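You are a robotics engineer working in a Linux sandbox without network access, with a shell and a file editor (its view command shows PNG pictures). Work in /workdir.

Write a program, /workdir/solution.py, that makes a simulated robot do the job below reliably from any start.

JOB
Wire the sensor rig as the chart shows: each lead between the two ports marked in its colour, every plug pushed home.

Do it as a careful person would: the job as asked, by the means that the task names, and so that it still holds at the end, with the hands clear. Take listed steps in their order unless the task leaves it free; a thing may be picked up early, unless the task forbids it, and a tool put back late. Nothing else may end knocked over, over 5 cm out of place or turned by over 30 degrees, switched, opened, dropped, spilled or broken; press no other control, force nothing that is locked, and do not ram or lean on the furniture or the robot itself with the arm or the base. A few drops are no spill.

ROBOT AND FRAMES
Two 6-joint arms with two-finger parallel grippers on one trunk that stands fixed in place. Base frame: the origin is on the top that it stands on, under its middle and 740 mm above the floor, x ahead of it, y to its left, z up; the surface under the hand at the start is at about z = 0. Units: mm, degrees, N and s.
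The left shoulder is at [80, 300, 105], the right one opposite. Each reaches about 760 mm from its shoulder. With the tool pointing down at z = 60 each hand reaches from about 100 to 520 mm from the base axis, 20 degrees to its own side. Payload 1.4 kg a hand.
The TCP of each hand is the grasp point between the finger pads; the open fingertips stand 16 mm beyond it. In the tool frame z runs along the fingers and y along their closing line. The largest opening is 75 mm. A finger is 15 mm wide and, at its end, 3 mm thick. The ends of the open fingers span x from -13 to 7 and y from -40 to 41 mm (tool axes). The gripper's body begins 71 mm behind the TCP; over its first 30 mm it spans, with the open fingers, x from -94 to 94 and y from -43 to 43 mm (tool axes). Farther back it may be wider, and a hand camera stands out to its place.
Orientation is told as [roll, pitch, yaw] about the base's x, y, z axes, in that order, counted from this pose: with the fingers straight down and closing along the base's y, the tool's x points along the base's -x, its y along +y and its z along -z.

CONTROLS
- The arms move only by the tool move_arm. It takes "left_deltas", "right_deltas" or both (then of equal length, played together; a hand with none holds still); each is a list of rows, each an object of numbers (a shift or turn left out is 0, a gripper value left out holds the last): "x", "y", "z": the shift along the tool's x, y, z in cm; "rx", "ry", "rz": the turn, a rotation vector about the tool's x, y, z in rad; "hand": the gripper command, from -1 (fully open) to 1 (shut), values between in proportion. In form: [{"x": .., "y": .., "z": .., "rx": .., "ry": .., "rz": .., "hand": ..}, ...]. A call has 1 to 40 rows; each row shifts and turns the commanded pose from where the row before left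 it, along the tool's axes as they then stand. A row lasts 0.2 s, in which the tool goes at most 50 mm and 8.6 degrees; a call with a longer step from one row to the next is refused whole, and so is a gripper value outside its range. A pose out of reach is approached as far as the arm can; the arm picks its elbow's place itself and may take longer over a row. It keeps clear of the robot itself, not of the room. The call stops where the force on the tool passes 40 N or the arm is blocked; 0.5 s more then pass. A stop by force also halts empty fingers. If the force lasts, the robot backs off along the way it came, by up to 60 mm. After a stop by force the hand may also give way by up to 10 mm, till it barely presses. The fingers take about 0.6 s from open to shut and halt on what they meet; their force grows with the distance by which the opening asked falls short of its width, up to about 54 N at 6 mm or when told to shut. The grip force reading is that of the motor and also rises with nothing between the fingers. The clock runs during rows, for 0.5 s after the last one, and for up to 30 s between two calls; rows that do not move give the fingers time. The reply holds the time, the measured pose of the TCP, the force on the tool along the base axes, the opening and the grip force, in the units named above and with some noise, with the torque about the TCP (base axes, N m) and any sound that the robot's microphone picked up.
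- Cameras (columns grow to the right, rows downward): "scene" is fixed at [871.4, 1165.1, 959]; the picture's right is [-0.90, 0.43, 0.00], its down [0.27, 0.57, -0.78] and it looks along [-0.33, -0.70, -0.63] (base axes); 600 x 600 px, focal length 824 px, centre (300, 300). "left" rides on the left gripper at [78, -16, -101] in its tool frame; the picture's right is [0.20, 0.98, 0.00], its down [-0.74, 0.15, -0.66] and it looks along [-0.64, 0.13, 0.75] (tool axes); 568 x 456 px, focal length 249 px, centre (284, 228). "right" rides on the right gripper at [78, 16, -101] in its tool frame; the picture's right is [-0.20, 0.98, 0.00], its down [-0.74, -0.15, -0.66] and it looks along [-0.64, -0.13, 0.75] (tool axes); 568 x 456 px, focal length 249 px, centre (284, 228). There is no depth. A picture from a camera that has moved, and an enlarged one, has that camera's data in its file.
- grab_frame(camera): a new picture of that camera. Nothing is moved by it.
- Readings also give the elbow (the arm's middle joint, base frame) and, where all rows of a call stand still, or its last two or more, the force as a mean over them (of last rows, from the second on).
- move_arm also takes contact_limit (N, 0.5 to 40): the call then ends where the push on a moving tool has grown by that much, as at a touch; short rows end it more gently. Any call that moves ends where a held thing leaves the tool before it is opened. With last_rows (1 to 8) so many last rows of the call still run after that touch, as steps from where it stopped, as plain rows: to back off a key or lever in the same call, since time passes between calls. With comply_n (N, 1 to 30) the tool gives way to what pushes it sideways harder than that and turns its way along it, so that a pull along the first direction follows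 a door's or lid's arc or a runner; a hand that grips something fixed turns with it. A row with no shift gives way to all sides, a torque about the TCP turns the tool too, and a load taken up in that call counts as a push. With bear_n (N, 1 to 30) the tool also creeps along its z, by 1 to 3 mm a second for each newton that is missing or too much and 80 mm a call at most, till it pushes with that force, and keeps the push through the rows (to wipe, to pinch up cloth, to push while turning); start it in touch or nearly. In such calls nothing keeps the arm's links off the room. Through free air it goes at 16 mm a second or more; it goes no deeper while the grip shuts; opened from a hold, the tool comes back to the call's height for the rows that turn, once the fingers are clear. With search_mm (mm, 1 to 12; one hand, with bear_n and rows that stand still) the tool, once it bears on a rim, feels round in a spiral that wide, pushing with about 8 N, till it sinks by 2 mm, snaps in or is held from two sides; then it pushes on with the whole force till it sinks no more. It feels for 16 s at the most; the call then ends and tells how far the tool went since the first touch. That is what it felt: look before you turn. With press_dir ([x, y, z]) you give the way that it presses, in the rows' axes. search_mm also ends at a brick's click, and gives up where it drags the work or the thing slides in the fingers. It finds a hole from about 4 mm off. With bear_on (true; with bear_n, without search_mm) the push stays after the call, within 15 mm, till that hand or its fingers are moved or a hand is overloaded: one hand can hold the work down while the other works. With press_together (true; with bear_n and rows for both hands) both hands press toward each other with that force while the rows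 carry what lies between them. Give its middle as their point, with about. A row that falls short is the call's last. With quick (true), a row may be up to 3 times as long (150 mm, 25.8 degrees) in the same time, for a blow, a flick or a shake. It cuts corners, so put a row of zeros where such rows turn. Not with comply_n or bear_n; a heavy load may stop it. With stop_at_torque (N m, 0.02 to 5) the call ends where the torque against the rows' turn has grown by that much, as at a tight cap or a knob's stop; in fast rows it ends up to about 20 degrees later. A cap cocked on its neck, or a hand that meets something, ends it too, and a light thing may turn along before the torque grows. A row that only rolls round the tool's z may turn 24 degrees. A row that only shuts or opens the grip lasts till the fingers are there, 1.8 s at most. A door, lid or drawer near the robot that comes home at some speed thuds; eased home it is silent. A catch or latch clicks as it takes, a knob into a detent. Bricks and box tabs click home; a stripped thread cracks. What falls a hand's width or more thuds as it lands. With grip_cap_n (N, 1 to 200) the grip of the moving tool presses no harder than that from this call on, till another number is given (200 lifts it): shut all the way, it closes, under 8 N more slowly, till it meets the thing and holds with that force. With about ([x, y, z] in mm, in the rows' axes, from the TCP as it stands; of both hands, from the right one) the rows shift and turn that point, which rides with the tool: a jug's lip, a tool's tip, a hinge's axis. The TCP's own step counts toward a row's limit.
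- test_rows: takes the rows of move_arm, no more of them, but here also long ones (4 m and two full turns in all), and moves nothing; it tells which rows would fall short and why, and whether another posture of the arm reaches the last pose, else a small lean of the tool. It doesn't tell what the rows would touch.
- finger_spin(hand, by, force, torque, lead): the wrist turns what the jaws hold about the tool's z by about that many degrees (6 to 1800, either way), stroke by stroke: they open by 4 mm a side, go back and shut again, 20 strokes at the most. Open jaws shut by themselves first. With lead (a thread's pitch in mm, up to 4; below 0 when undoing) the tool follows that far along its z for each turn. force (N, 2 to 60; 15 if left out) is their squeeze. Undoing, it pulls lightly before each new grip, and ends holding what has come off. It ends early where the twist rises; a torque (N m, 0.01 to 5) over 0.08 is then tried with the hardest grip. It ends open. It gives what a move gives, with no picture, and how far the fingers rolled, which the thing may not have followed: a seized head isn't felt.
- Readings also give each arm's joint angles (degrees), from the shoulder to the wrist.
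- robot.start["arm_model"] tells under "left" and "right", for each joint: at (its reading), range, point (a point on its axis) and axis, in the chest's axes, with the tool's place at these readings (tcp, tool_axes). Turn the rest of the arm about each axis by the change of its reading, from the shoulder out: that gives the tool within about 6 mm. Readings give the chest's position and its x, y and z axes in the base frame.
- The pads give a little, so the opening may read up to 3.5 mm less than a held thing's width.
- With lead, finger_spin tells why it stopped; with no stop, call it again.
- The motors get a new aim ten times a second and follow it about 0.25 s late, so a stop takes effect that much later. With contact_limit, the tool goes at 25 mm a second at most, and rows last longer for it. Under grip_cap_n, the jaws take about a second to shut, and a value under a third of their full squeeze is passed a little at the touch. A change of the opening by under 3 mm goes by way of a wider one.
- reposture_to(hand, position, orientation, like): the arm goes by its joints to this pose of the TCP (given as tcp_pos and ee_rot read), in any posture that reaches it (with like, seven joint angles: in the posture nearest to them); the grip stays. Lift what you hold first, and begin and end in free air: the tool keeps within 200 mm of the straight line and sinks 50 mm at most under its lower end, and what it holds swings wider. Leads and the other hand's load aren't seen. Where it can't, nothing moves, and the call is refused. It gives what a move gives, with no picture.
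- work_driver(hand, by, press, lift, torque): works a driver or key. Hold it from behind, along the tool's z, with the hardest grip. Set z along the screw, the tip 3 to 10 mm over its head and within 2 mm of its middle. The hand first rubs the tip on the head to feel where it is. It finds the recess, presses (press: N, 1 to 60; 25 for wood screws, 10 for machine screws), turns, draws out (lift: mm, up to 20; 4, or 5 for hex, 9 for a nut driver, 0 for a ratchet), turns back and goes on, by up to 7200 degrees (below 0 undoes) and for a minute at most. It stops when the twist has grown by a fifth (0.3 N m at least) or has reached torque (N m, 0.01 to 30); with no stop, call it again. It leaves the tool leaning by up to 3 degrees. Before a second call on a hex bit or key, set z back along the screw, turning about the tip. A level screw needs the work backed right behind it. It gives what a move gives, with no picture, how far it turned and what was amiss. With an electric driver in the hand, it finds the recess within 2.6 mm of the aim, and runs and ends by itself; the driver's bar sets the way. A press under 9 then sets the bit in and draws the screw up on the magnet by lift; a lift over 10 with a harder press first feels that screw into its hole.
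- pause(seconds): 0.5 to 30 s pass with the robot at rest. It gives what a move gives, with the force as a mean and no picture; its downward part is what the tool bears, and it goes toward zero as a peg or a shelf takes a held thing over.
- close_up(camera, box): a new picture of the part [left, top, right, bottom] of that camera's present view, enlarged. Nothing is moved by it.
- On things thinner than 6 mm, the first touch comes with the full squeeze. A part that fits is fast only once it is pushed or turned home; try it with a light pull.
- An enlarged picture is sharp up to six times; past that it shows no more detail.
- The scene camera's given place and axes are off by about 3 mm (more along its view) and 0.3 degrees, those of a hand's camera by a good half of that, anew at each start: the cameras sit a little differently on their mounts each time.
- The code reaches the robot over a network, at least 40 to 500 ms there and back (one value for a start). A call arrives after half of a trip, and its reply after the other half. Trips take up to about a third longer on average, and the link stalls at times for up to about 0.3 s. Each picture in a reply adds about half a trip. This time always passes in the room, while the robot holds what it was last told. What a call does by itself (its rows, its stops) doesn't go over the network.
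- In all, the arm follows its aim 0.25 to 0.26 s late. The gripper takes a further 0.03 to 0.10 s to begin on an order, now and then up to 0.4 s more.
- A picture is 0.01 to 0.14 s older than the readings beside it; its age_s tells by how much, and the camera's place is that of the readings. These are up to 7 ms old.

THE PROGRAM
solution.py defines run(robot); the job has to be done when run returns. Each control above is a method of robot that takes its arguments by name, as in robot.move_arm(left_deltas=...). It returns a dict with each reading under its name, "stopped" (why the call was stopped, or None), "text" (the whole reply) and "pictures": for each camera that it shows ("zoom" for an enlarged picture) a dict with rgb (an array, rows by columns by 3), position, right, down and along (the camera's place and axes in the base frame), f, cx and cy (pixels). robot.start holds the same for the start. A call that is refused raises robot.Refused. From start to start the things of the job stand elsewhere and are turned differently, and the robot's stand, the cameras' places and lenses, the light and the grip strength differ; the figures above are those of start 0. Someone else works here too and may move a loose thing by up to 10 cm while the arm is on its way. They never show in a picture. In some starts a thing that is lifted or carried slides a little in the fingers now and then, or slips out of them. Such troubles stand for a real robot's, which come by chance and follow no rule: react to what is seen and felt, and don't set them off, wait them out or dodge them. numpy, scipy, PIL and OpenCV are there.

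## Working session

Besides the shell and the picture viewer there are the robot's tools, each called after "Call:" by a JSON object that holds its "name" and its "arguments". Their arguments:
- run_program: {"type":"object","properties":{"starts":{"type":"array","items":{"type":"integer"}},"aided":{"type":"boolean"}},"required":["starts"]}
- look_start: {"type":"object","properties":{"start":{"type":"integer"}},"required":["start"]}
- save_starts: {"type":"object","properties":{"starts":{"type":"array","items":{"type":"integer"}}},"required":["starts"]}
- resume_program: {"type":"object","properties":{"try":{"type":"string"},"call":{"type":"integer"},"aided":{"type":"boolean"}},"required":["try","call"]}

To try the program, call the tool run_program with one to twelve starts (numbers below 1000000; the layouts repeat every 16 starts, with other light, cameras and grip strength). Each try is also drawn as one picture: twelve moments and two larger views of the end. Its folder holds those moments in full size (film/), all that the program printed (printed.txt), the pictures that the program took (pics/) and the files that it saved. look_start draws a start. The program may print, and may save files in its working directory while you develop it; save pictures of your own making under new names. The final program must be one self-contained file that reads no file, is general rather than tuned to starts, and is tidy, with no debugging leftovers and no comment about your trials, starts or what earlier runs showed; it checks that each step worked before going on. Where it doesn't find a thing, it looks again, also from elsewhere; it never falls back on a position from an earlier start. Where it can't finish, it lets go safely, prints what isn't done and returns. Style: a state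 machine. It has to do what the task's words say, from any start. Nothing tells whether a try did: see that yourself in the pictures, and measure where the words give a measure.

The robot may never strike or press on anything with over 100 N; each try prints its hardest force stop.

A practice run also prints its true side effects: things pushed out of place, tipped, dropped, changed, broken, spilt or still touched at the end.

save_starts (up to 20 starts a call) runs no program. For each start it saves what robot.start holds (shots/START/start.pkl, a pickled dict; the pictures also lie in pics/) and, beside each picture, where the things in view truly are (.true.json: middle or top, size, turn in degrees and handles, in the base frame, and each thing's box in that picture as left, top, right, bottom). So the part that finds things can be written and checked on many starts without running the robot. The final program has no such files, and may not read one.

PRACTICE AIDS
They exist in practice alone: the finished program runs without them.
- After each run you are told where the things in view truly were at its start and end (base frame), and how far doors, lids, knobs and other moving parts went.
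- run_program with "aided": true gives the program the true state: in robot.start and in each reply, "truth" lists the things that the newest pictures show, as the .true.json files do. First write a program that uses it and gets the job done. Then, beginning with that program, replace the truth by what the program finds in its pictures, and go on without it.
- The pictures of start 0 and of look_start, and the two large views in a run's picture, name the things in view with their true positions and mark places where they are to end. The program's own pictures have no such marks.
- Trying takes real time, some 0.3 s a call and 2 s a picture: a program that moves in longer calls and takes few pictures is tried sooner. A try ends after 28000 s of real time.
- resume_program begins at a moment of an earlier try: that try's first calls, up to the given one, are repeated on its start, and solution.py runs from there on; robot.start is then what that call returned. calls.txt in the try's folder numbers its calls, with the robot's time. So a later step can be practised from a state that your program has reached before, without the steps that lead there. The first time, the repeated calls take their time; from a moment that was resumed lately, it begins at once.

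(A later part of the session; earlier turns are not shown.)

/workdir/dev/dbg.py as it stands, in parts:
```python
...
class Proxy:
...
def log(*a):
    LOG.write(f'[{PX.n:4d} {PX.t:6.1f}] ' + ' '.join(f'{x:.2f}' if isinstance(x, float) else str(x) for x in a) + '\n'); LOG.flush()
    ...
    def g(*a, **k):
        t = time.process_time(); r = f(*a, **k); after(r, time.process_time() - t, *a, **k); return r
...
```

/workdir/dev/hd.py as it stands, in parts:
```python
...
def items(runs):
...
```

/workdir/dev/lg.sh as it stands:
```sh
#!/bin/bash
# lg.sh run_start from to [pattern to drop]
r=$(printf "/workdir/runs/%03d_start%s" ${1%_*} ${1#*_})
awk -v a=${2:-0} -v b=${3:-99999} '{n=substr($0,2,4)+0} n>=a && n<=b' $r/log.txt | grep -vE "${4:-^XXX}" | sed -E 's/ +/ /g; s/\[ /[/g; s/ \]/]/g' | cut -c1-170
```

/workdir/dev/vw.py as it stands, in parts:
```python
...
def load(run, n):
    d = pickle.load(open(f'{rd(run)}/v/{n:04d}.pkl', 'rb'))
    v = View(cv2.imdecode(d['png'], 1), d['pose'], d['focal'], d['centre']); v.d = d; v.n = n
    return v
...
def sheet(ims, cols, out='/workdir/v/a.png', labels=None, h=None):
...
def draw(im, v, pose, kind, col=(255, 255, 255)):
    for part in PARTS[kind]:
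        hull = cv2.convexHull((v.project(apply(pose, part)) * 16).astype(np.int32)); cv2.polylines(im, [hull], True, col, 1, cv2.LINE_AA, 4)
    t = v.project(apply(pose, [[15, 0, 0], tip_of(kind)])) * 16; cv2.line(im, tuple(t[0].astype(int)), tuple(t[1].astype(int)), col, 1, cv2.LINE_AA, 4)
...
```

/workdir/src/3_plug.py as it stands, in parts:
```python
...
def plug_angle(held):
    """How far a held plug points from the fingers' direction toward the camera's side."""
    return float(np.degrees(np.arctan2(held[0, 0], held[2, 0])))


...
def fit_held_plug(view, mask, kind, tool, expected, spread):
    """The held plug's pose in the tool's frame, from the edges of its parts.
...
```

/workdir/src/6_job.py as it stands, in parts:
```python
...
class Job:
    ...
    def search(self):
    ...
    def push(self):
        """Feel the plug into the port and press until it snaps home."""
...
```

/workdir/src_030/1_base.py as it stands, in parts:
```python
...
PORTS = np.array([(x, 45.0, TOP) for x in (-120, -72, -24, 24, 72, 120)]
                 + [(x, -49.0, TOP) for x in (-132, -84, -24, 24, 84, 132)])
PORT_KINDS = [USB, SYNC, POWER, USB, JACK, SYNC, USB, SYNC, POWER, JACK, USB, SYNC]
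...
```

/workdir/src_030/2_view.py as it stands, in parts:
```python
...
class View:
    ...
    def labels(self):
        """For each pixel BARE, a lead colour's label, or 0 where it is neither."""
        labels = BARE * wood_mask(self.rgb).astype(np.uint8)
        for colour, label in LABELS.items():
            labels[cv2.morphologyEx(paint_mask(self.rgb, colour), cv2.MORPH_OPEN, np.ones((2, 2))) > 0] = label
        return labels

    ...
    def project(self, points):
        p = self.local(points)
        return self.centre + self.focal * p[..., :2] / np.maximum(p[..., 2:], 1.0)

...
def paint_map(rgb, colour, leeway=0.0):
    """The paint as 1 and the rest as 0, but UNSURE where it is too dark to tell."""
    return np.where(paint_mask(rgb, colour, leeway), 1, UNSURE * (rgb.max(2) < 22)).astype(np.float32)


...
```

Call:
{"name": "resume_program", "arguments": {"try": "runs/031_start0", "call": 86, "aided": true}}

```text
start 0: the program ran to its end; ended at 211 s after 33 calls; force stops 0; side effects: red lead a is still touched; red lead is still touched; picture: runs/032_start0/film.png
truly, at the start (base frame, mm): blue lead middle [433.0, 585.0, 3.0]; blue plug middle [380.0, 481.0, 5.0], turned -18.0 degrees; blue plug middle [418.0, 469.0, 5.0], turned -18.0 degrees; yellow lead middle [617.0, 454.0, 3.0]; yellow plug middle [531.0, 371.0, 6.0], turned -37.0 degrees; yellow plug middle [563.0, 347.0, 6.0], turned -37.0 degrees; red lead middle [678.0, 392.0, 3.0]; red plug middle [584.0, 321.0, 6.0], turned -43.0 degrees; red plug middle [613.0, 294.0, 6.0], turned -43.0 degrees; green lead middle [10.0, 70.0, 3.0]; green plug middle [90.0, 171.0, 7.0], turned -47.0 degrees; green plug middle [117.0, 141.0, 7.0], turned -47.0 degrees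; purple lead middle [98.0, -18.0, 3.0]; purple plug middle [206.0, 29.0, 5.0], turned -76.0 degrees; purple plug middle [215.0, -10.0, 5.0], turned -76.0 degrees; orange lead middle [145.0, -150.0, 3.0]
truly, at the end (base frame, mm): blue lead middle [433.0, 585.0, 3.0]; blue plug middle [380.0, 481.0, 5.0], turned -18.0 degrees; blue plug middle [418.0, 469.0, 5.0], turned -18.0 degrees; yellow lead middle [615.0, 455.0, 3.0]; yellow plug middle [531.0, 371.0, 6.0], turned -37.0 degrees; yellow plug middle [560.0, 347.0, 6.0], turned -31.0 degrees; red lead middle [456.0, 308.0, 82.0]; red plug middle [477.0, 392.0, 57.0], turned -122.0 degrees; red plug middle [421.0, 179.0, 56.0], turned -40.0 degrees; green lead middle [10.0, 70.0, 3.0]; green plug middle [90.0, 171.0, 7.0], turned -47.0 degrees; green plug middle [117.0, 141.0, 7.0], turned -47.0 degrees; orange lead middle [145.0, -150.0, 3.0]; orange plug middle [233.0, -70.0, 6.0], turned -57.0 degrees; orange plug middle [255.0, -103.0, 6.0], turned -57.0 degrees; wiring chart middle [654.0, 73.0, 133.0], turned -152.0 degrees
```

```bash
cd /workdir; dev/lg.sh 32_0 0 999 'move|SHOT'; cd dev; python3 vw.py 5 300 32_0:86-200
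```

```text
[86 0.0] /workdir/runs/032_start0
[86 0.0] stroke ((-153, -66, 0), 14.0, 31, '[-183.7 -65.5 41.] az 0 el -19 roll 0') (0.2s)
[92 174.7] grip 0.00 1.00 -> 11.00
[101 186.8] grip 0.00 60.00 -> 10.40
[103 189.1] held v103 q 1.00 phi 37>31.8 c [5.3 0.4 20.5] tip [18.5 0.4 41.8] o 10.40 (0.9s) T dz 0.8 dxy [-0. -1.] tilt 11.6/15
[103 189.1] stroke ((-153, -66, 0), 14.0, 38, '[-184.2 -65.6 55.8] az 0 el 0 roll 0') (0.2s)
[108 197.0] grip 0.00 1.00 -> 11.00
[117 208.9] grip 0.00 60.00 -> 10.10
[119 210.7] held v119 q 1.00 phi 12>18.6 c [-0.1 0.7 25.2] tip [7.9 0.7 48.8] o 10.10 (0.8s) T dz -1.6 dxy [-0. -2.] tilt 16.9/17
```

View /workdir/v/a.png

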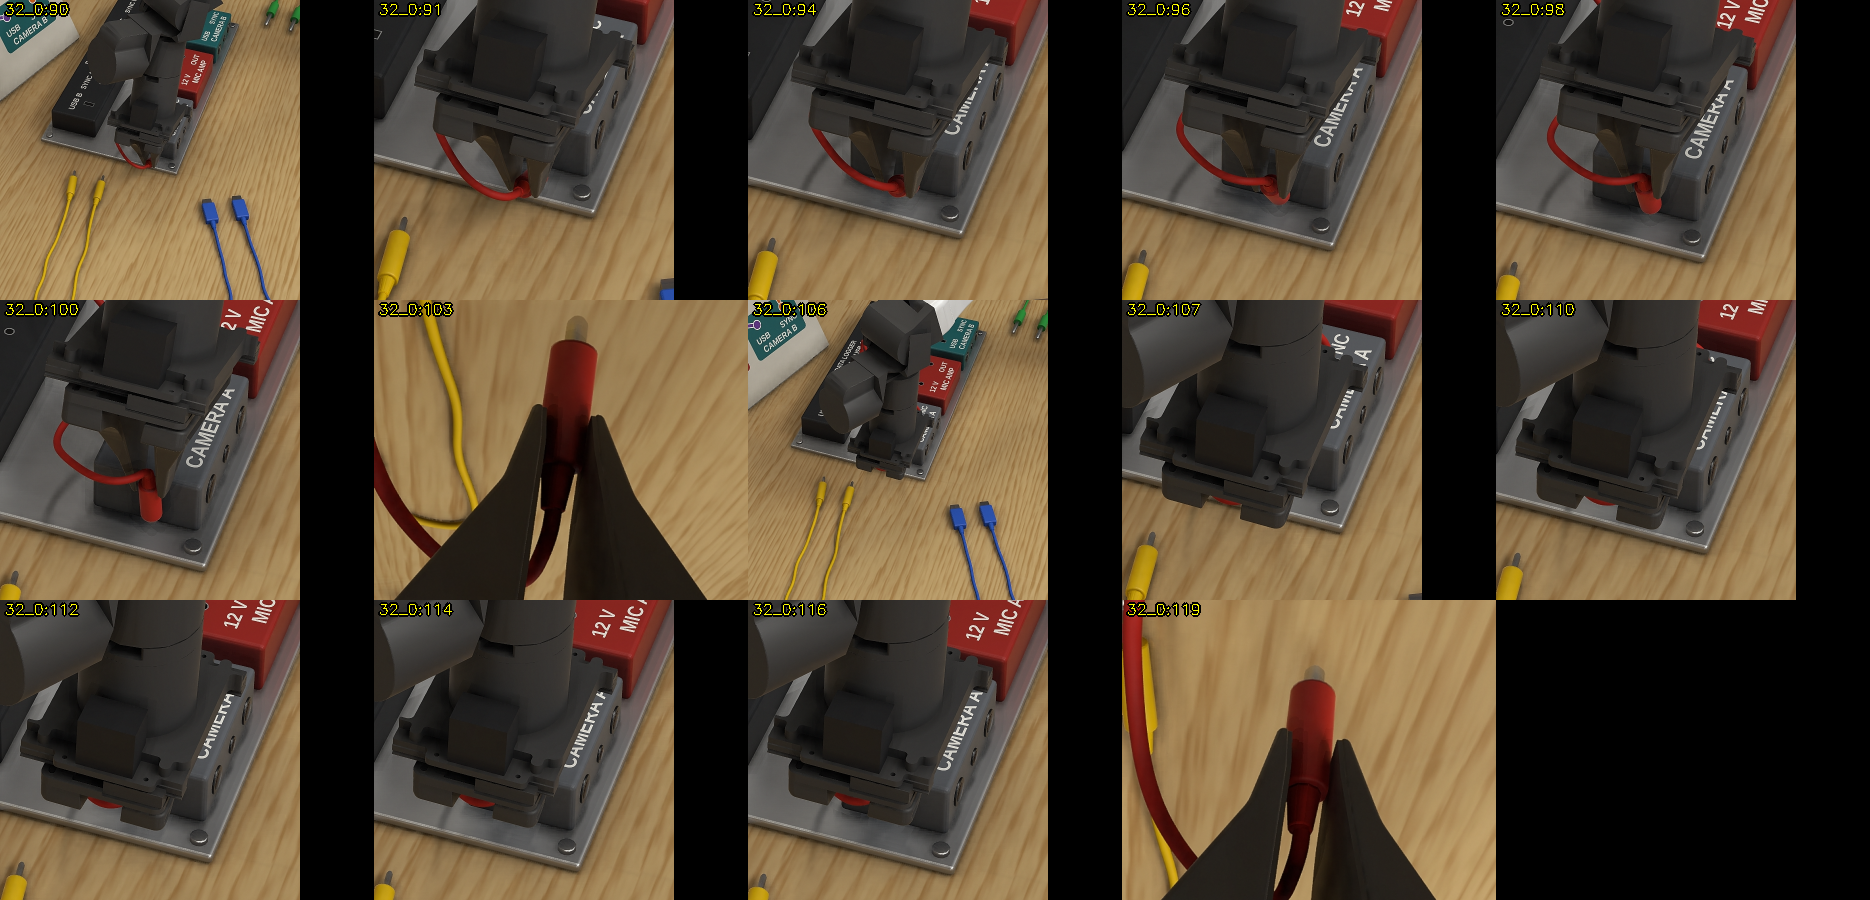

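```bash
cd /workdir/dev; cat > stat.py <<'EOF'
import sys,re,glob,collections,numpy as np
run=int(sys.argv[1]); C=collections.Counter(); strokes=collections.defaultdict(list); seeks=collections.defaultdict(list)
for d in sorted(glob.glob(f'/workdir/runs/{run:03d}_start*')):
    L=open(d+'/log.txt').read().split('\n'); S=[]
    for l in L:
        m=re.match(r'\[\s*(\d+)\s+([\d.]+)\] (.*)',l)
        if not m: continue
        if m[3].startswith('STATE'): S.append([*m[3].split()[1:],int(m[1]),[]])
        elif S: S[-1][-1].append(m[3].strip())
    done=collections.Counter()
    for a,b in zip(S,S[1:]):
        key=a[0]+'>'+b[0]; txt=' '.join(a[-1])
        if a[0]=='release': done[a[1]]+=1
        if b[0]=='back_off': key+=' '+('left' if 'left the tool' in txt else 'short' if 'SHORT' in txt else 'force')
        if key=='pick>search': key+=' '+('grip' if 'grip' in txt else 'nograsp' if 'grasp None' in txt else 'fit')
        if key=='push>line_up':
            z=float(re.search(r'seek.*?tip \[\s*\S+\s+\S+\s+(\S+?)\s*\]',txt)[1]); key+=' '+('cable' if z>1.5 else 'top' if z>-3 else 'jam')
        if 'pop' in txt: C['POP in '+a[0]]+=1
        C[key]+=1
        if a[0]=='turn':
            k=(a[1],done[a[1]]); strokes[k].append(b[0])
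for k,v in sorted(C.items()): print(v,k,end=' | ')
print()
for k,v in sorted(strokes.items()): print(k,dict(collections.Counter(v)))
EOF
python3 stat.py 31; mv stat.py stats.py
```

```text
1 POP in back_off | 1 POP in lay_down | 1 POP in line_up | 1 POP in pick | 4 back_off>line_up | 74 back_off>lost | 3 back_off>search | 5 back_off>turn | 12 calibrate>study_chart | 110 choose>search | 12 find_rig>calibrate | 1 lay_down>back_off short | 77 lay_down>pick | 3 lay_down>put_aside | 1 line_up>back_off force | 1 line_up>back_off left | 32 line_up>lay_down | 6 line_up>lost | 184 line_up>push | 12 lost>lay_down | 3 lost>put_aside | 71 lost>search | 1 pick>back_off force | 2 pick>back_off short | 32 pick>lay_down | 3 pick>put_aside | 36 pick>search fit | 18 pick>search grip | 5 pick>search nograsp | 221 pick>turn | 12 prepare>find_rig | 30 push>line_up cable | 24 push>line_up jam | 43 push>line_up top | 85 push>release | 14 put_aside>choose | 85 release>choose | 242 search>pick | 12 study_chart>choose | 74 turn>back_off left | 7 turn>back_off short | 5 turn>lay_down | 125 turn>line_up | 7 turn>lost | 6 turn>put_aside | 243 turn>turn | 
('blue', 0) {'turn': 53, 'lost': 2, 'line_up': 10, 'back_off': 3, 'put_aside': 2, 'lay_down': 1}
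('blue', 1) {'turn': 10, 'line_up': 1, 'lost': 2, 'put_aside': 1}
('green', 0) {'turn': 12, 'line_up': 12, 'back_off': 1}
('green', 1) {'turn': 17, 'line_up': 16, 'back_off': 2}
('orange', 0) {'line_up': 17, 'turn': 17, 'back_off': 2, 'lay_down': 2}
('orange', 1) {'turn': 20, 'line_up': 15, 'back_off': 4, 'put_aside': 1, 'lay_down': 1}
('purple', 0) {'turn': 7, 'line_up': 2, 'back_off': 1}
('purple', 1) {'turn': 2, 'line_up': 1, 'lost': 2}
('red', 0) {'turn': 12, 'line_up': 12}
('red', 1) {'turn': 56, 'back_off': 53, 'put_aside': 1, 'line_up': 7}
('yellow', 0) {'line_up': 20, 'turn': 20, 'back_off': 5, 'put_aside': 1}
('yellow', 1) {'back_off': 10, 'turn': 17, 'line_up': 12, 'lay_down': 1, 'lost': 1}
```

```bash
cd /workdir/dev; cat > pushes.py <<'EOF'
import sys,re,glob
run=int(sys.argv[1])
for d in sorted(glob.glob(f'/workdir/runs/{run:03d}_start*'),key=lambda s:int(s.split('start')[1])):
    L=open(d+'/log.txt').read(); out=[]
    for m in re.finditer(r'STATE line_up (\w+) (\d+)\n((?:(?!STATE).*\n)*).*STATE push.*\n((?:(?!STATE).*\n)*).*STATE (\w+)',L):
        h=re.search(r'held v(\d+) q (\S+) phi \S+>(\S+) c \[\s*(\S+)\s+(\S+)\s+(\S+?)\s*\]',m[3]); p=re.search(r'port \[(?:\(\[(\S+), (\S+)\], (\S+?)\))?',m[3])
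        s=re.search(r'seek.*?tip \[\s*(\S+)\s+(\S+)\s+(\S+?)\s*\]',m[4])
        if not s: continue
        ok=m[5]=='release'
        if not ok or '-a' in sys.argv: out.append(f"{m[1][0]}{m[2]}{'+' if ok else '-'}v{h[1]} f{float(h[3]):.0f} p{(p[1]+','+p[2]+'/'+p[3][1:]) if p[1] else '?'} z{s[3]}")
    print(d.split('start')[1]+':',' | '.join(out))
EOF
python3 pushes.py 31
```

```text
0: r2-v60 f20 p0.2,0.5/.87 z-11.3
1: r2-v83 f10 p-0.3,0.4/.58 z3.1
2: r2-v60 f19 p? z-7.2
3: r2-v64 f12 p? z-9.8
4: r2-v59 f20 p0.7,0.9/.88 z-8.7
5: r2-v63 f15 p? z-13.3
6: r2-v50 f16 p? z0.9
7: r2-v59 f19 p-0.7,-0.1/.88 z-4.5
8: r2-v49 f17 p? z-17.4
9: r2-v51 f-1 p1.5,1.2/.88 z-7.4
10: r2-v60 f20 p-0.8,0.0/.63 z-11.5
11: r2-v51 f19 p? z-10.8
```

```bash
cd /workdir/dev; cat > logs.py <<'EOF'
import sys,re,glob,collections,numpy as np
def dirs(run): return sorted(glob.glob(f'/workdir/runs/{int(run):03d}_start*'),key=lambda s:int(s.split('start')[1]))
def states(d):
    S=[]
    for l in open(d+'/log.txt'):
        m=re.match(r'\[\s*(\d+)\s+([\d.]+)\] (.*)',l)
        if not m: continue
        r=re.sub(r'\s+',' ',m[3]).replace('[ ','[').replace(' ]',']').strip()
        if r.startswith('STATE'): S.append(dict(name=r.split()[1],colour=r.split()[2],port=r.split()[3],n=int(m[1]),t=float(m[2]),text=''))
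        elif S: S[-1]['text']+=r+'\n'
    return S
EOF
cat > pushes.py <<'EOF'
from logs import *
for d in dirs(sys.argv[1]):
    S=states(d); out=[]
    for a,b,c in zip(S,S[1:],S[2:]):
        if b['name']!='push': continue
        h=re.search(r'held v(\d+) q (\S+) phi \S+>(\S+) c \[(\S+) (\S+) (\S+?)\]',a['text']); p=re.search(r'port \[(?:\(\[(\S+), (\S+)\], (\S+?)\))?',a['text'])
        s=re.search(r'seek.*?tip \[(\S+) (\S+) (\S+?)\]',b['text']); ok=c['name']=='release'
        if s and (not ok or '-a' in sys.argv): out.append(f"{a['colour'][0]}{a['port']}{'+' if ok else '-'}v{h[1]} f{float(h[3]):.0f} p{(p[1]+','+p[2]+'/'+p[3][1:]) if p[1] else '?'} z{s[3]}")
    print(d.split('start')[1]+':',' | '.join(out))
EOF
python3 pushes.py 31
```

```text
0: o5-v603 f-15 p-0.2,1.8/.88 z-9.9 | o5-v613 f-13 p-0.7,1.6/.87 z3.7
1: g9-v439 f14 p-0.8,-0.5/.81 z-17.8 | g9-v478 f11 p-0.4,-0.3/.83 z-17.7 | y7-v588 f18 p-0.5,0.0/.83 z0.7 | y7-v631 f22 p-0.3,0.4/.82 z0.7 | y1-v698 f16 p? z0.6 | o5-v768 f2 p-1.9,-0.2/.81 z2.4 | o5-v776 f4 p-3.2,-0.3/.83 z2.9 | o5-v784 f5 p-2.7,0.0/.83 z2.8 | o5-v792 f5 p-2.7,0.0/.85 z3.2 | o5-v800 f5 p-2.8,-0.1/.83 z3.1
2: r8-v105 f22 p-0.4,-0.8/.72 z0.3 | o11-v348 f13 p-0.1,0.9/.86 z1.8 | o11-v356 f13 p0.1,0.6/.86 z1.8 | b6-v527 f11 p? z-8.9 | b6-v575 f20 p0.6,-0.4/.91 z-7. | b6-v583 f21 p0.5,-0.1/.93 z-7.3 | b6-v593 f22 p0.8,0.1/.83 z-6.8 | b6-v601 f20 p? z-7. | b6-v609 f20 p0.6,-0.1/.65 z-7.2
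3: y7-v451 f2 p2.1,-0.1/.67 z-7.8 | y7-v461 f1 p? z1.1 | y7-v525 f18 p1.2,0.4/.77 z0.1 | y7-v555 f18 p-0.3,-0.6/.51 z0.1
4: y7-v239 f15 p0.6,1.0/.79 z-0.7 | y1-v284 f17 p0.5,0.9/.66 z-0.2 | o5-v333 f6 p1.0,0.5/.88 z-1.9 | o11-v382 f14 p-0.2,0.8/.89 z3.3 | o11-v390 f14 p-0.2,0.6/.87 z3.5 | o11-v398 f14 p-0.0,0.8/.88 z3.8 | o11-v406 f14 p-0.2,0.7/.88 z3.3
5: g4-v197 f20 p-0.5,1.0/.9 z-1.8 | g4-v205 f15 p-1.0,1.0/.88 z0.1 | y1-v289 f15 p? z0.3 | y1-v326 f16 p0.6,0.4/.66 z0.6 | o5-v465 f16 p0.1,0.9/.83 z0.8 | o5-v471 f16 p-1.3,1.0/.85 z1.3
6: y7-v458 f19 p1.0,-0.0/.85 z-0.3 | y7-v493 f16 p0.5,-0.3/.85 z-0. | y7-v501 f16 p0.5,-0.1/.63 z0.3 | y7-v509 f16 p0.4,-0.4/.66 z-0.1 | y7-v517 f16 p0.4,-0.3/.71 z0.2 | y1-v572 f21 p0.1,-0.4/.83 z-0.6 | y1-v680 f14 p? z0.7 | y1-v688 f14 p? z0.5 | o11-v810 f24 p? z0.6 | o11-v860 f24 p? z0.9
7: o5-v611 f10 p0.7,0.9/.82 z0.5 | o5-v619 f9 p0.2,0.8/.89 z1.4 | o11-v663 f18 p-0.0,0.4/.87 z-0.5 | o11-v671 f17 p0.0,0.4/.85 z-0.8 | b6-v738 f36 p? z-3.6 | b6-v826 f31 p? z-5.3 | b6-v834 f30 p? z-4.5
8: y1-v237 f20 p-0.4,-0.3/.56 z0.2 | y7-v282 f22 p? z0.5 | o5-v456 f-12 p-1.3,0.7/.87 z0.3 | o5-v464 f-12 p-2.0,-0.6/.88 z1.5 | o5-v472 f-12 p-1.8,-0.2/.87 z2.5 | o5-v480 f-12 p-2.3,-0.3/.86 z3.3 | o11-v527 f-1 p-1.8,0.1/.87 z-7.1 | o11-v535 f0 p-2.0,0.2/.88 z-8.3 | o11-v544 f1 p-1.9,0.1/.71 z-9.9 | o11-v553 f12 p-2.0,0.1/.74 z-34.3 | o11-v562 f1 p-1.1,0.6/.59 z-36.7 | o11-v605 f5 p-1.6,0.0/.88 z2.4 | o11-v613 f5 p-1.4,0.3/.88 z3.4 | o11-v621 f5 p-1.5,0.2/.88 z3.3 | o11-v629 f4 p-1.4,0.3/.87 z3.6 | o11-v637 f5 p-1.5,0.3/.88 z3.7 | o11-v703 f34 p-1.2,-0.4/.81 z-17.4
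9: y1-v322 f15 p? z0.3 | b6-v490 f21 p-0.9,0.1/.5 z-5.7 | b6-v498 f22 p? z-6.2 | b6-v506 f24 p? z-5.6 | p10-v766 f1 p-1.8,0.1/.93 z-7.4
10: o11-v502 f21 p1.1,0.8/.84 z0.9 | o11-v554 f-2 p-0.4,1.3/.87 z3.1 | o11-v562 f-3 p-0.3,1.0/.86 z4.3 | o11-v570 f-3 p-0.8,1.3/.87 z4.8 | o11-v578 f-14 p-0.1,1.2/.87 z3.3 | o11-v586 f-14 p-0.8,0.9/.87 z-4.3 | o11-v626 f14 p1.0,0.8/.85 z2.4 | o11-v634 f14 p0.1,1.0/.85 z2.5 | o11-v642 f14 p-0.0,1.2/.86 z2.5 | o11-v650 f14 p-0.4,1.0/.85 z2.3 | o11-v658 f14 p0.2,1.0/.86 z3. | o11-v697 f20 p0.4,0.8/.85 z0.4 | o11-v705 f20 p0.5,0.7/.85 z1.3
11: y7-v419 f14 p0.6,0.1/.81 z1.1 | y1-v529 f16 p? z1.9 | y1-v537 f16 p-0.3,-0.5/.6 z1.5 | o5-v581 f15 p-0.7,0.9/.84 z1.3 | o11-v634 f19 p-0.5,0.2/.87 z0.9 | o11-v676 f18 p-0.9,0.6/.86 z1. | o11-v684 f18 p-0.6,0.8/.88 z1.8
```

```bash
cd /workdir/dev; cat > hv.py <<'EOF'
from vw import *
import re
from logs import states
ims=[];labels=[]
for a in sys.argv[3:]:
    run,ns=a.split(':')
    for n in map(int,ns.split(',')):
        v=load(run,n); d=v.d; kind=PORT_KINDS[d['port']]; im=v.rgb.copy()
        f=fit_held_plug(v,paint_map(v.rgb,d['colour'],10),kind,d['tool'],d['held'],np.array((5,3,2,.7)))
        T=d['tool']@f.pose; draw(im,v,T,kind)
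        cv2.circle(im,tuple(v.project(PORTS[d['port']]).astype(int)),3,(0,255,0),1)
        ims.append(im); labels.append(f'{run}:{n} {plug_angle(f.pose):.0f} {f.pose[:3,3].round()}')
sheet(ims,int(sys.argv[1]),labels=labels,h=int(sys.argv[2]))
EOF
python3 hv.py 4 380 31_1:588,768,784 31_4:382,414 31_6:501,810 31_8:472,613 31_10:562,634 31_11:529
```

```text
(no output)
```

View /workdir/v/a.png

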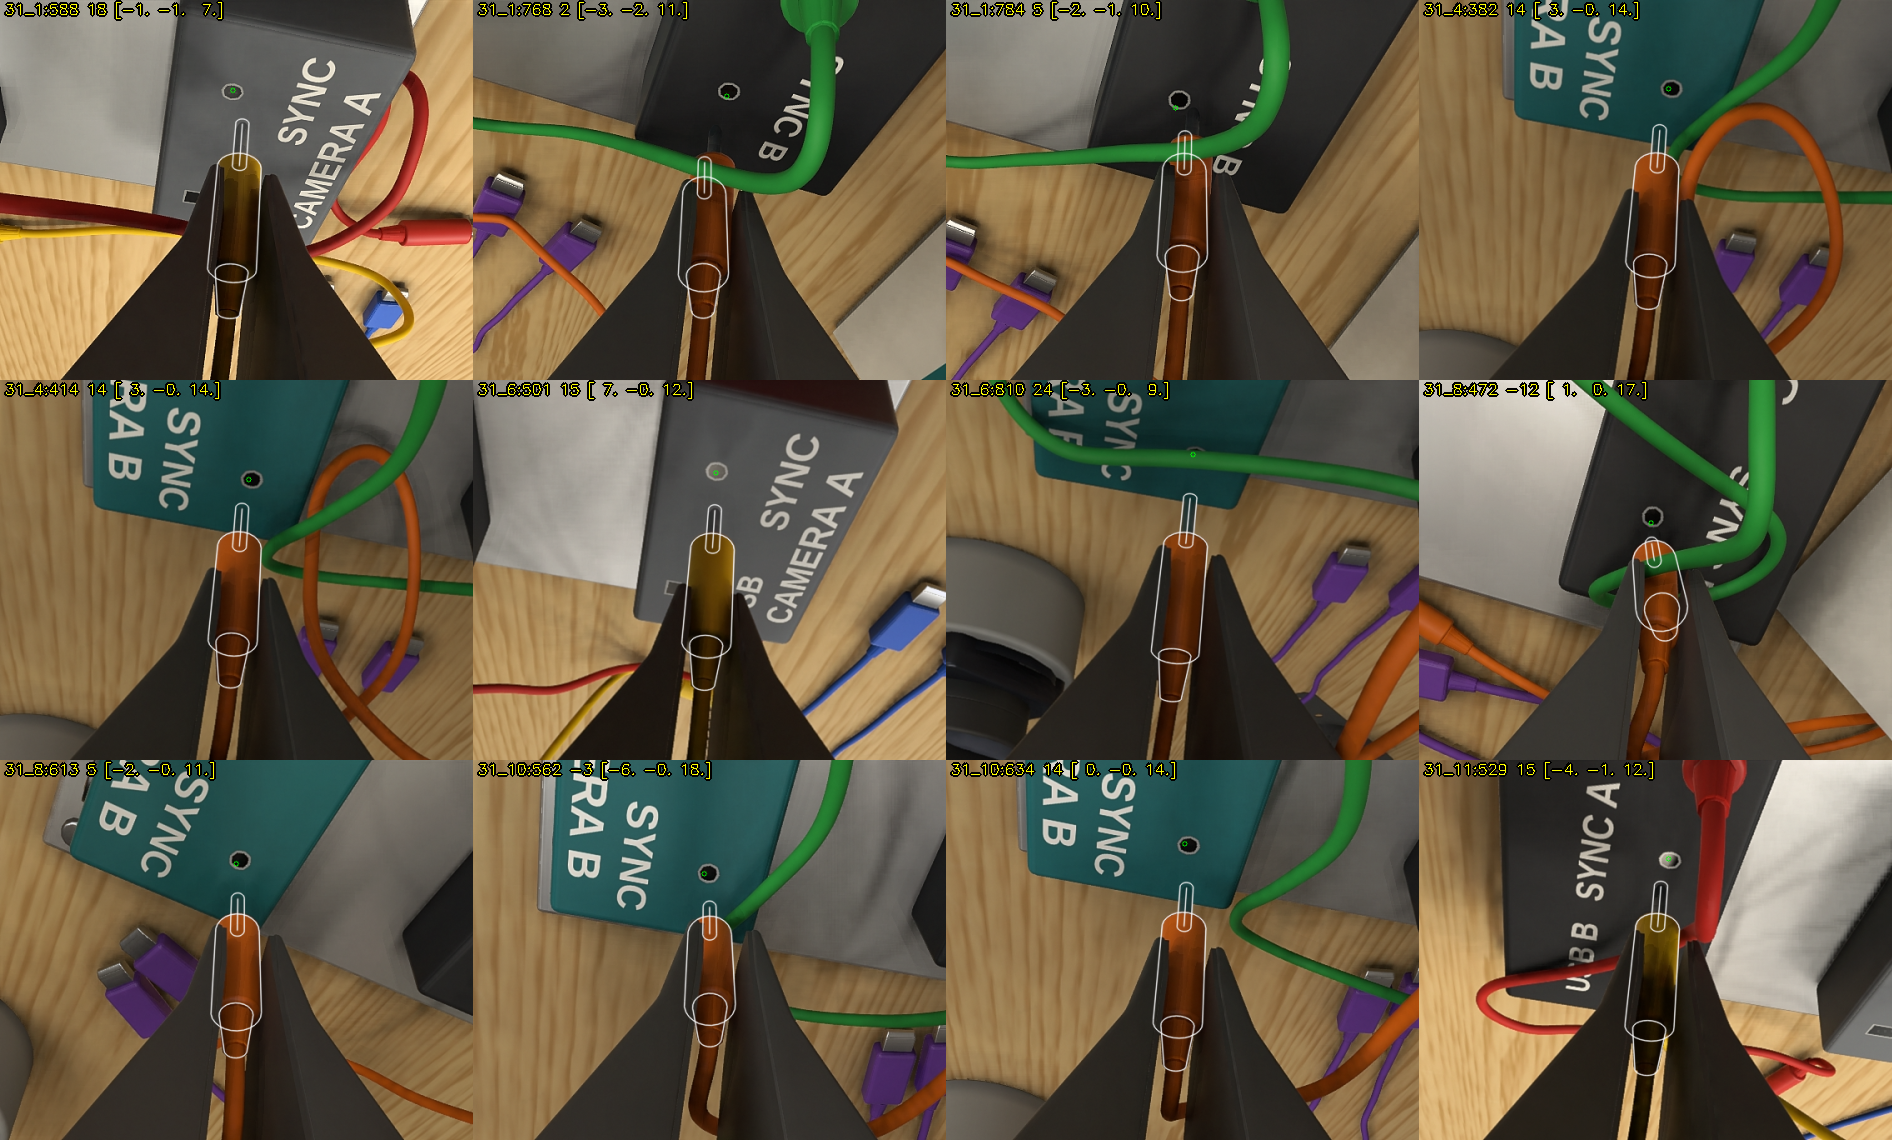

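```bash
cd /workdir; dev/lg.sh 31_4 380 421 'grip|STATE' | cut -c1-150; dev/lg.sh 31_6 491 519 'grip|STATE|move'; grep -n "" runs/031_start4/calls.txt | sed -n '385,388p' | cut -c1-400
```

```text
[380 757.9] held v380 q 1.00 phi 13>13.8 c [2.7 -0. 14.3] tip [9.6 -0. 42.5] o 9.60 (0.6s) T none
[381 762.3] move [131.2 -49. 97.5] az 180 el -14 roll -0 err [0.6 -0.4 3.] 0.3deg o 9.60 tip [132.9 -49.3 57.]
[382 762.3] held v382 q 1.00 phi 14>13.7 c [2.8 -0.1 14.2] tip [9.7 -0.1 42.3] o 9.60 (0.7s) T none
[382 762.3] port [([-0.2, 0.8], 0.89)]
[383 764.9] move [131.2 -48.2 86.4] az 180 el -14 roll -0 err [0.8 -1. 3.6] 0.5deg o 9.60 tip [132.9 -49.1 46.6]
[384 765.9] move [131.2 -48.2 86.4] az 180 el -14 roll -0 err [0.6 -0.5 1.1] 0.4deg o 9.60 tip [132.7 -48.6 44.1]
[385 766.9] move [131.2 -48.2 86.4] az 180 el -14 roll -0 err [0.6 -0.2 0.9] 0.4deg o 9.60 tip [132.7 -48.3 43.9]
[386 784.4] seek (24.0, 5.0) False tip [2.4 2. 3.3]
[387 785.5] STOPPED row 2: the force on the tool changed by as much as was asked
[387 785.5] press (1.0,) None tip [-0.9 -0.7 5.5]
[388 786.8] move [133. -49.1 112.8] az -179 el -10 roll -1 err [0.3 1.2 -4.4] 0.1deg o 9.60 tip [131.5 -48.6 65.1]
[389 788.0] move [131.4 -48.9 97.4] az 180 el -14 roll -0 err [2.3 2.3 -2.5] 0.6deg o 9.60 tip [134.8 -46.7 51.5]
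[390 788.0] held v390 q 1.00 phi 14>13.7 c [3.1 -0.1 13.8] tip [9.9 -0.1 41.9] o 9.60 (0.7s) T none
[390 788.0] port [([-0.2, 0.6], 0.87)]
[391 791.6] move [131.6 -48.3 86.] az 180 el -14 roll -0 err [2.7 -9.7 1.] 2.6deg o 9.60 tip [135.1 -59.9 44.]
[392 792.6] move [131.6 -48.3 86.] az 180 el -14 roll -0 err [2.6 -9.6 1.] 2.6deg o 9.60 tip [135. -59.8 44.]
[393 793.7] move [131.6 -48.3 86.] az 180 el -14 roll -0 err [2.6 -9.6 1.] 2.6deg o 9.60 tip [135. -59.8 44.]
[394 810.9] seek (24.0, 5.0) False tip [4.7 -9.4 3.5]
[395 812.1] STOPPED row 2: the force on the tool changed by as much as was asked
[395 812.1] press (1.0,) None tip [2.1 -12.7 5.6]
[396 813.4] move [135.1 -59.1 112.6] az -178 el -12 roll -3 err [-0.8 2.1 -4.2] 0.1deg o 9.60 tip [133.3 -59.6 65.4]
[397 814.6] move [131.7 -48.9 97.1] az 180 el -14 roll -0 err [1.8 3.2 -2.1] 0.3deg o 9.60 tip [133.9 -45.6 51.9]
[398 814.6] held v398 q 1.00 phi 14>13.7 c [3.3 -0.2 13.4] tip [10.2 -0.2 41.6] o 9.60 (0.6s) T none
[398 814.6] port [([-0.0, 0.8], 0.88)]
[399 818.4] move [129. -48. 85.8] az 180 el -14 roll -0 err [2. 7.1 1.3] 2.1deg o 9.60 tip [131.3 -39.7 44.3]
[400 819.4] move [129. -48. 85.8] az 180 el -14 roll -0 err [1.4 6.2 1.2] 2.4deg o 9.60 tip [130.8 -40.3 44.3]
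[401 820.5] move [129. -48. 85.8] az 180 el -14 roll -0 err [1.3 5.2 1.3] 3.1deg o 9.60 tip [130.6 -40.7 44.3]
[402 837.9] seek (24.0, 5.0) False tip [1.1 9.6 3.8]
[403 839.0] STOPPED row 2: the force on the tool changed by as much as was asked
[403 839.0] press (1.0,) None tip [-1.7 6.8 5.6]
[404 840.3] move [132.2 -42.9 112.4] az -180 el -11 roll 1 err [-0.4 1.4 -3.7] 0.1deg o 9.60 tip [130. -40.9 65.9]
[405 841.5] move [132.1 -48.8 96.8] az 180 el -14 roll -0 err [2.3 1.6 -1.3] 0.6deg o 9.60 tip [134.7 -47.2 52.7]
[406 841.5] held v406 q 1.00 phi 14>14.1 c [2.9 -0.1 14.] tip [10. -0.1 42.1] o 9.60 (0.6s) T none
[406 841.5] port [([-0.2, 0.7], 0.88)]
[407 845.2] move [134.3 -48.2 86.2] az 180 el -14 roll -0 err [5.4 2.9 0.6] 2.2deg o 9.60 tip [141.7 -44.8 43.6]
[408 846.3] move [134.3 -48.2 86.2] az 180 el -14 roll -0 err [3.8 2.6 0.7] 2.2deg o 9.60 tip [140.2 -45. 43.7]
[409 847.3] move [134.3 -48.2 86.2] az 180 el -14 roll -0 err [2.4 2.6 0.8] 2.4deg o 9.60 tip [138.9 -44.9 43.8]
[410 864.7] seek (24.0, 5.0) False tip [7.9 4.6 3.3]
[411 865.9] STOPPED row 2: the force on the tool changed by as much as was asked
[411 865.9] press (1.0,) None tip [7.8 4.5 5.4]
[412 867.2] move [139.1 -47.2 112.6] az 179 el -14 roll 4 err [-0.2 -1. -3.5] 0.6deg o 9.60 tip [139.7 -46. 65.8]
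[413 868.4] move [131.5 -48.9 97.2] az 180 el -14 roll -0 err [0. 0.2 -1.7] 0.3deg o 9.60 tip [132.2 -49. 52.2]
[414 868.4] held v414 q 1.00 phi 14>14.1 c [2.9 -0.1 14.] tip [10. -0.1 42.1] o 9.60 (0.6s) T none
[414 868.4] port [([-0.3, 0.7], 0.89)]
[415 872.0] move [131.3 -48.2 86.2] az 180 el -14 roll -0 err [-2.1 0.9 -0.9] 0.9deg o 9.60 tip [129. -47.5 42.]
[416 873.0] move [131.3 -48.2 86.2] az 180 el -14 roll -0 err [-0.9 0.9 -0.8] 0.9deg o 9.60 tip [130.3 -47.5 42.1]
[417 874.0] move [131.3 -48.2 86.2] az 180 el -14 roll -0 err [-1. 0.8 -0.7] 1.0deg o 9.60 tip [130.1 -47.7 42.2]
[418 885.9] heard snap
[418 885.9] STOPPED row 1: it sank and bears again, or is held from two sides
[418 885.9] seek (24.0, 5.0) True tip [-2.4 1.3 -9.9]
[420 888.6] move [128.4 -47.5 143.3] az -180 el -15 roll -0 err [0.1 -0.2 -2.9] 0.2deg o 23.70 tip [129.8 -48. 97.2]
[491 774.4] held v491 q 1.00 phi 10>15.6 c [6.8 -0. 12.3] tip [14.6 -0. 40.2] o 9.60 (0.6s) T dz 3.1 dxy [-5. -1.] tilt 15.5/17
[493 778.6] held v493 q 1.00 phi 16>15.5 c [6.8 -0. 12.2] tip [14.6 -0. 40.1] o 9.60 (0.6s) T dz 1.8 dxy [-3. 1.] tilt 0.1/2
[493 778.6] port [([0.5, -0.3], 0.85)]
[497 799.4] seek (24.0, 5.0) False tip [0.1 0. -0.]
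[498 800.3] STOPPED row 2: the force on the tool changed by as much as was asked
[498 800.3] press (1.0,) None tip [1.3 0.6 1.1]
[501 802.3] held v501 q 1.00 phi 15>15.5 c [6.9 -0. 12.1] tip [14.6 -0. 40.1] o 9.60 (0.6s) T dz 1.1 dxy [-4. 1.] tilt 0.2/2
[501 802.3] port [([0.5, -0.1], 0.63)]
[505 824.2] seek (24.0, 5.0) False tip [-1.3 1.7 0.3]
[506 825.1] STOPPED row 2: the force on the tool changed by as much as was asked
[506 825.1] press (1.0,) None tip [-1.8 1.3 2.1]
[509 827.1] held v509 q 1.00 phi 15>15.7 c [6.8 -0. 12.3] tip [14.7 -0. 40.2] o 9.60 (0.7s) T dz 1.4 dxy [-5. 1.] tilt 0.2/2
[509 827.1] port [([0.4, -0.4], 0.66)]
[513 849.3] seek (24.0, 5.0) False tip [0.3 3.3 -0.1]
[514 850.2] STOPPED row 2: the force on the tool changed by as much as was asked
[514 850.2] press (1.0,) None tip [0.7 2.5 2.]
[517 852.2] held v517 q 1.00 phi 16>15.9 c [6.7 0. 12.4] tip [14.6 0. 40.3] o 9.60 (0.7s) T dz 1.8 dxy [-4. 1.] tilt 0.3/2
[517 852.2] port [([0.4, -0.3], 0.71)]
385:385 766.9 s move_arm
386:386 784.4 s move_arm
387:387 785.5 s move_arm
388:388 786.8 s move_arm
```

```bash
cd /workdir/dev; cat > pf.py <<'EOF'
from logs import *
out=collections.defaultdict(list)
for d in dirs(sys.argv[1]):
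    S=states(d); s=d.split('start')[1]
    for a,b in zip(S,S[1:]):
        if a['name']=='pick' and b['name'] in('search','put_aside'):
            k='grip' if 'grip' in a['text'] else 'nograsp' if 'grasp None' in a['text'] else 'fit'
            vs=re.findall(r'loose v(\d+)',a['text']); g=re.search(r'grip 0.00 60.00 -> (\S+)',a['text']); h=re.search(r'held v\d+ q (\S+)',a['text'])
            out[k].append(f"{sys.argv[1]}_{s}:{vs[-1] if vs else '-'}"+(f"({a['colour'][0]}{g[1]}{' q'+h[1] if h else ''})" if g else ''))
for k,v in out.items(): print(k,' '.join(v))
EOF
python3 pf.py 31
```

```text
fit 31_0:457 31_0:462 31_0:467 31_0:530 31_0:535 31_0:540 31_0:545 31_0:574 31_0:579 31_1:490 31_1:747 31_2:316 31_2:542 31_3:262 31_3:327 31_3:715 31_3:749 31_4:675 31_4:711 31_5:217 31_5:502 31_5:517 31_5:531 31_5:544 31_5:653 31_5:658 31_5:663 31_5:795 31_6:536 31_6:584 31_8:327 31_8:332 31_8:347 31_8:649 31_9:351 31_9:405 31_11:497 31_11:593
nograsp 31_0:734 31_0:741 31_0:748 31_0:755 31_0:762
grip 31_1:35(r4.10) 31_2:225(y1.80) 31_3:569(y0.10) 31_4:680(p0.00) 31_4:738(p2.10) 31_5:23(r9.90 q0.33) 31_5:377(y0.20) 31_5:643(b0.10) 31_5:668(b0.00) 31_5:711(b0.00) 31_6:616(y0.00) 31_8:362(y0.10) 31_8:499(o0.10) 31_8:719(b0.00) 31_9:341(o0.00) 31_9:701(p0.20) 31_10:514(o8.80 q0.33) 31_11:61(r0.00) 31_11:598(o0.00)
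```

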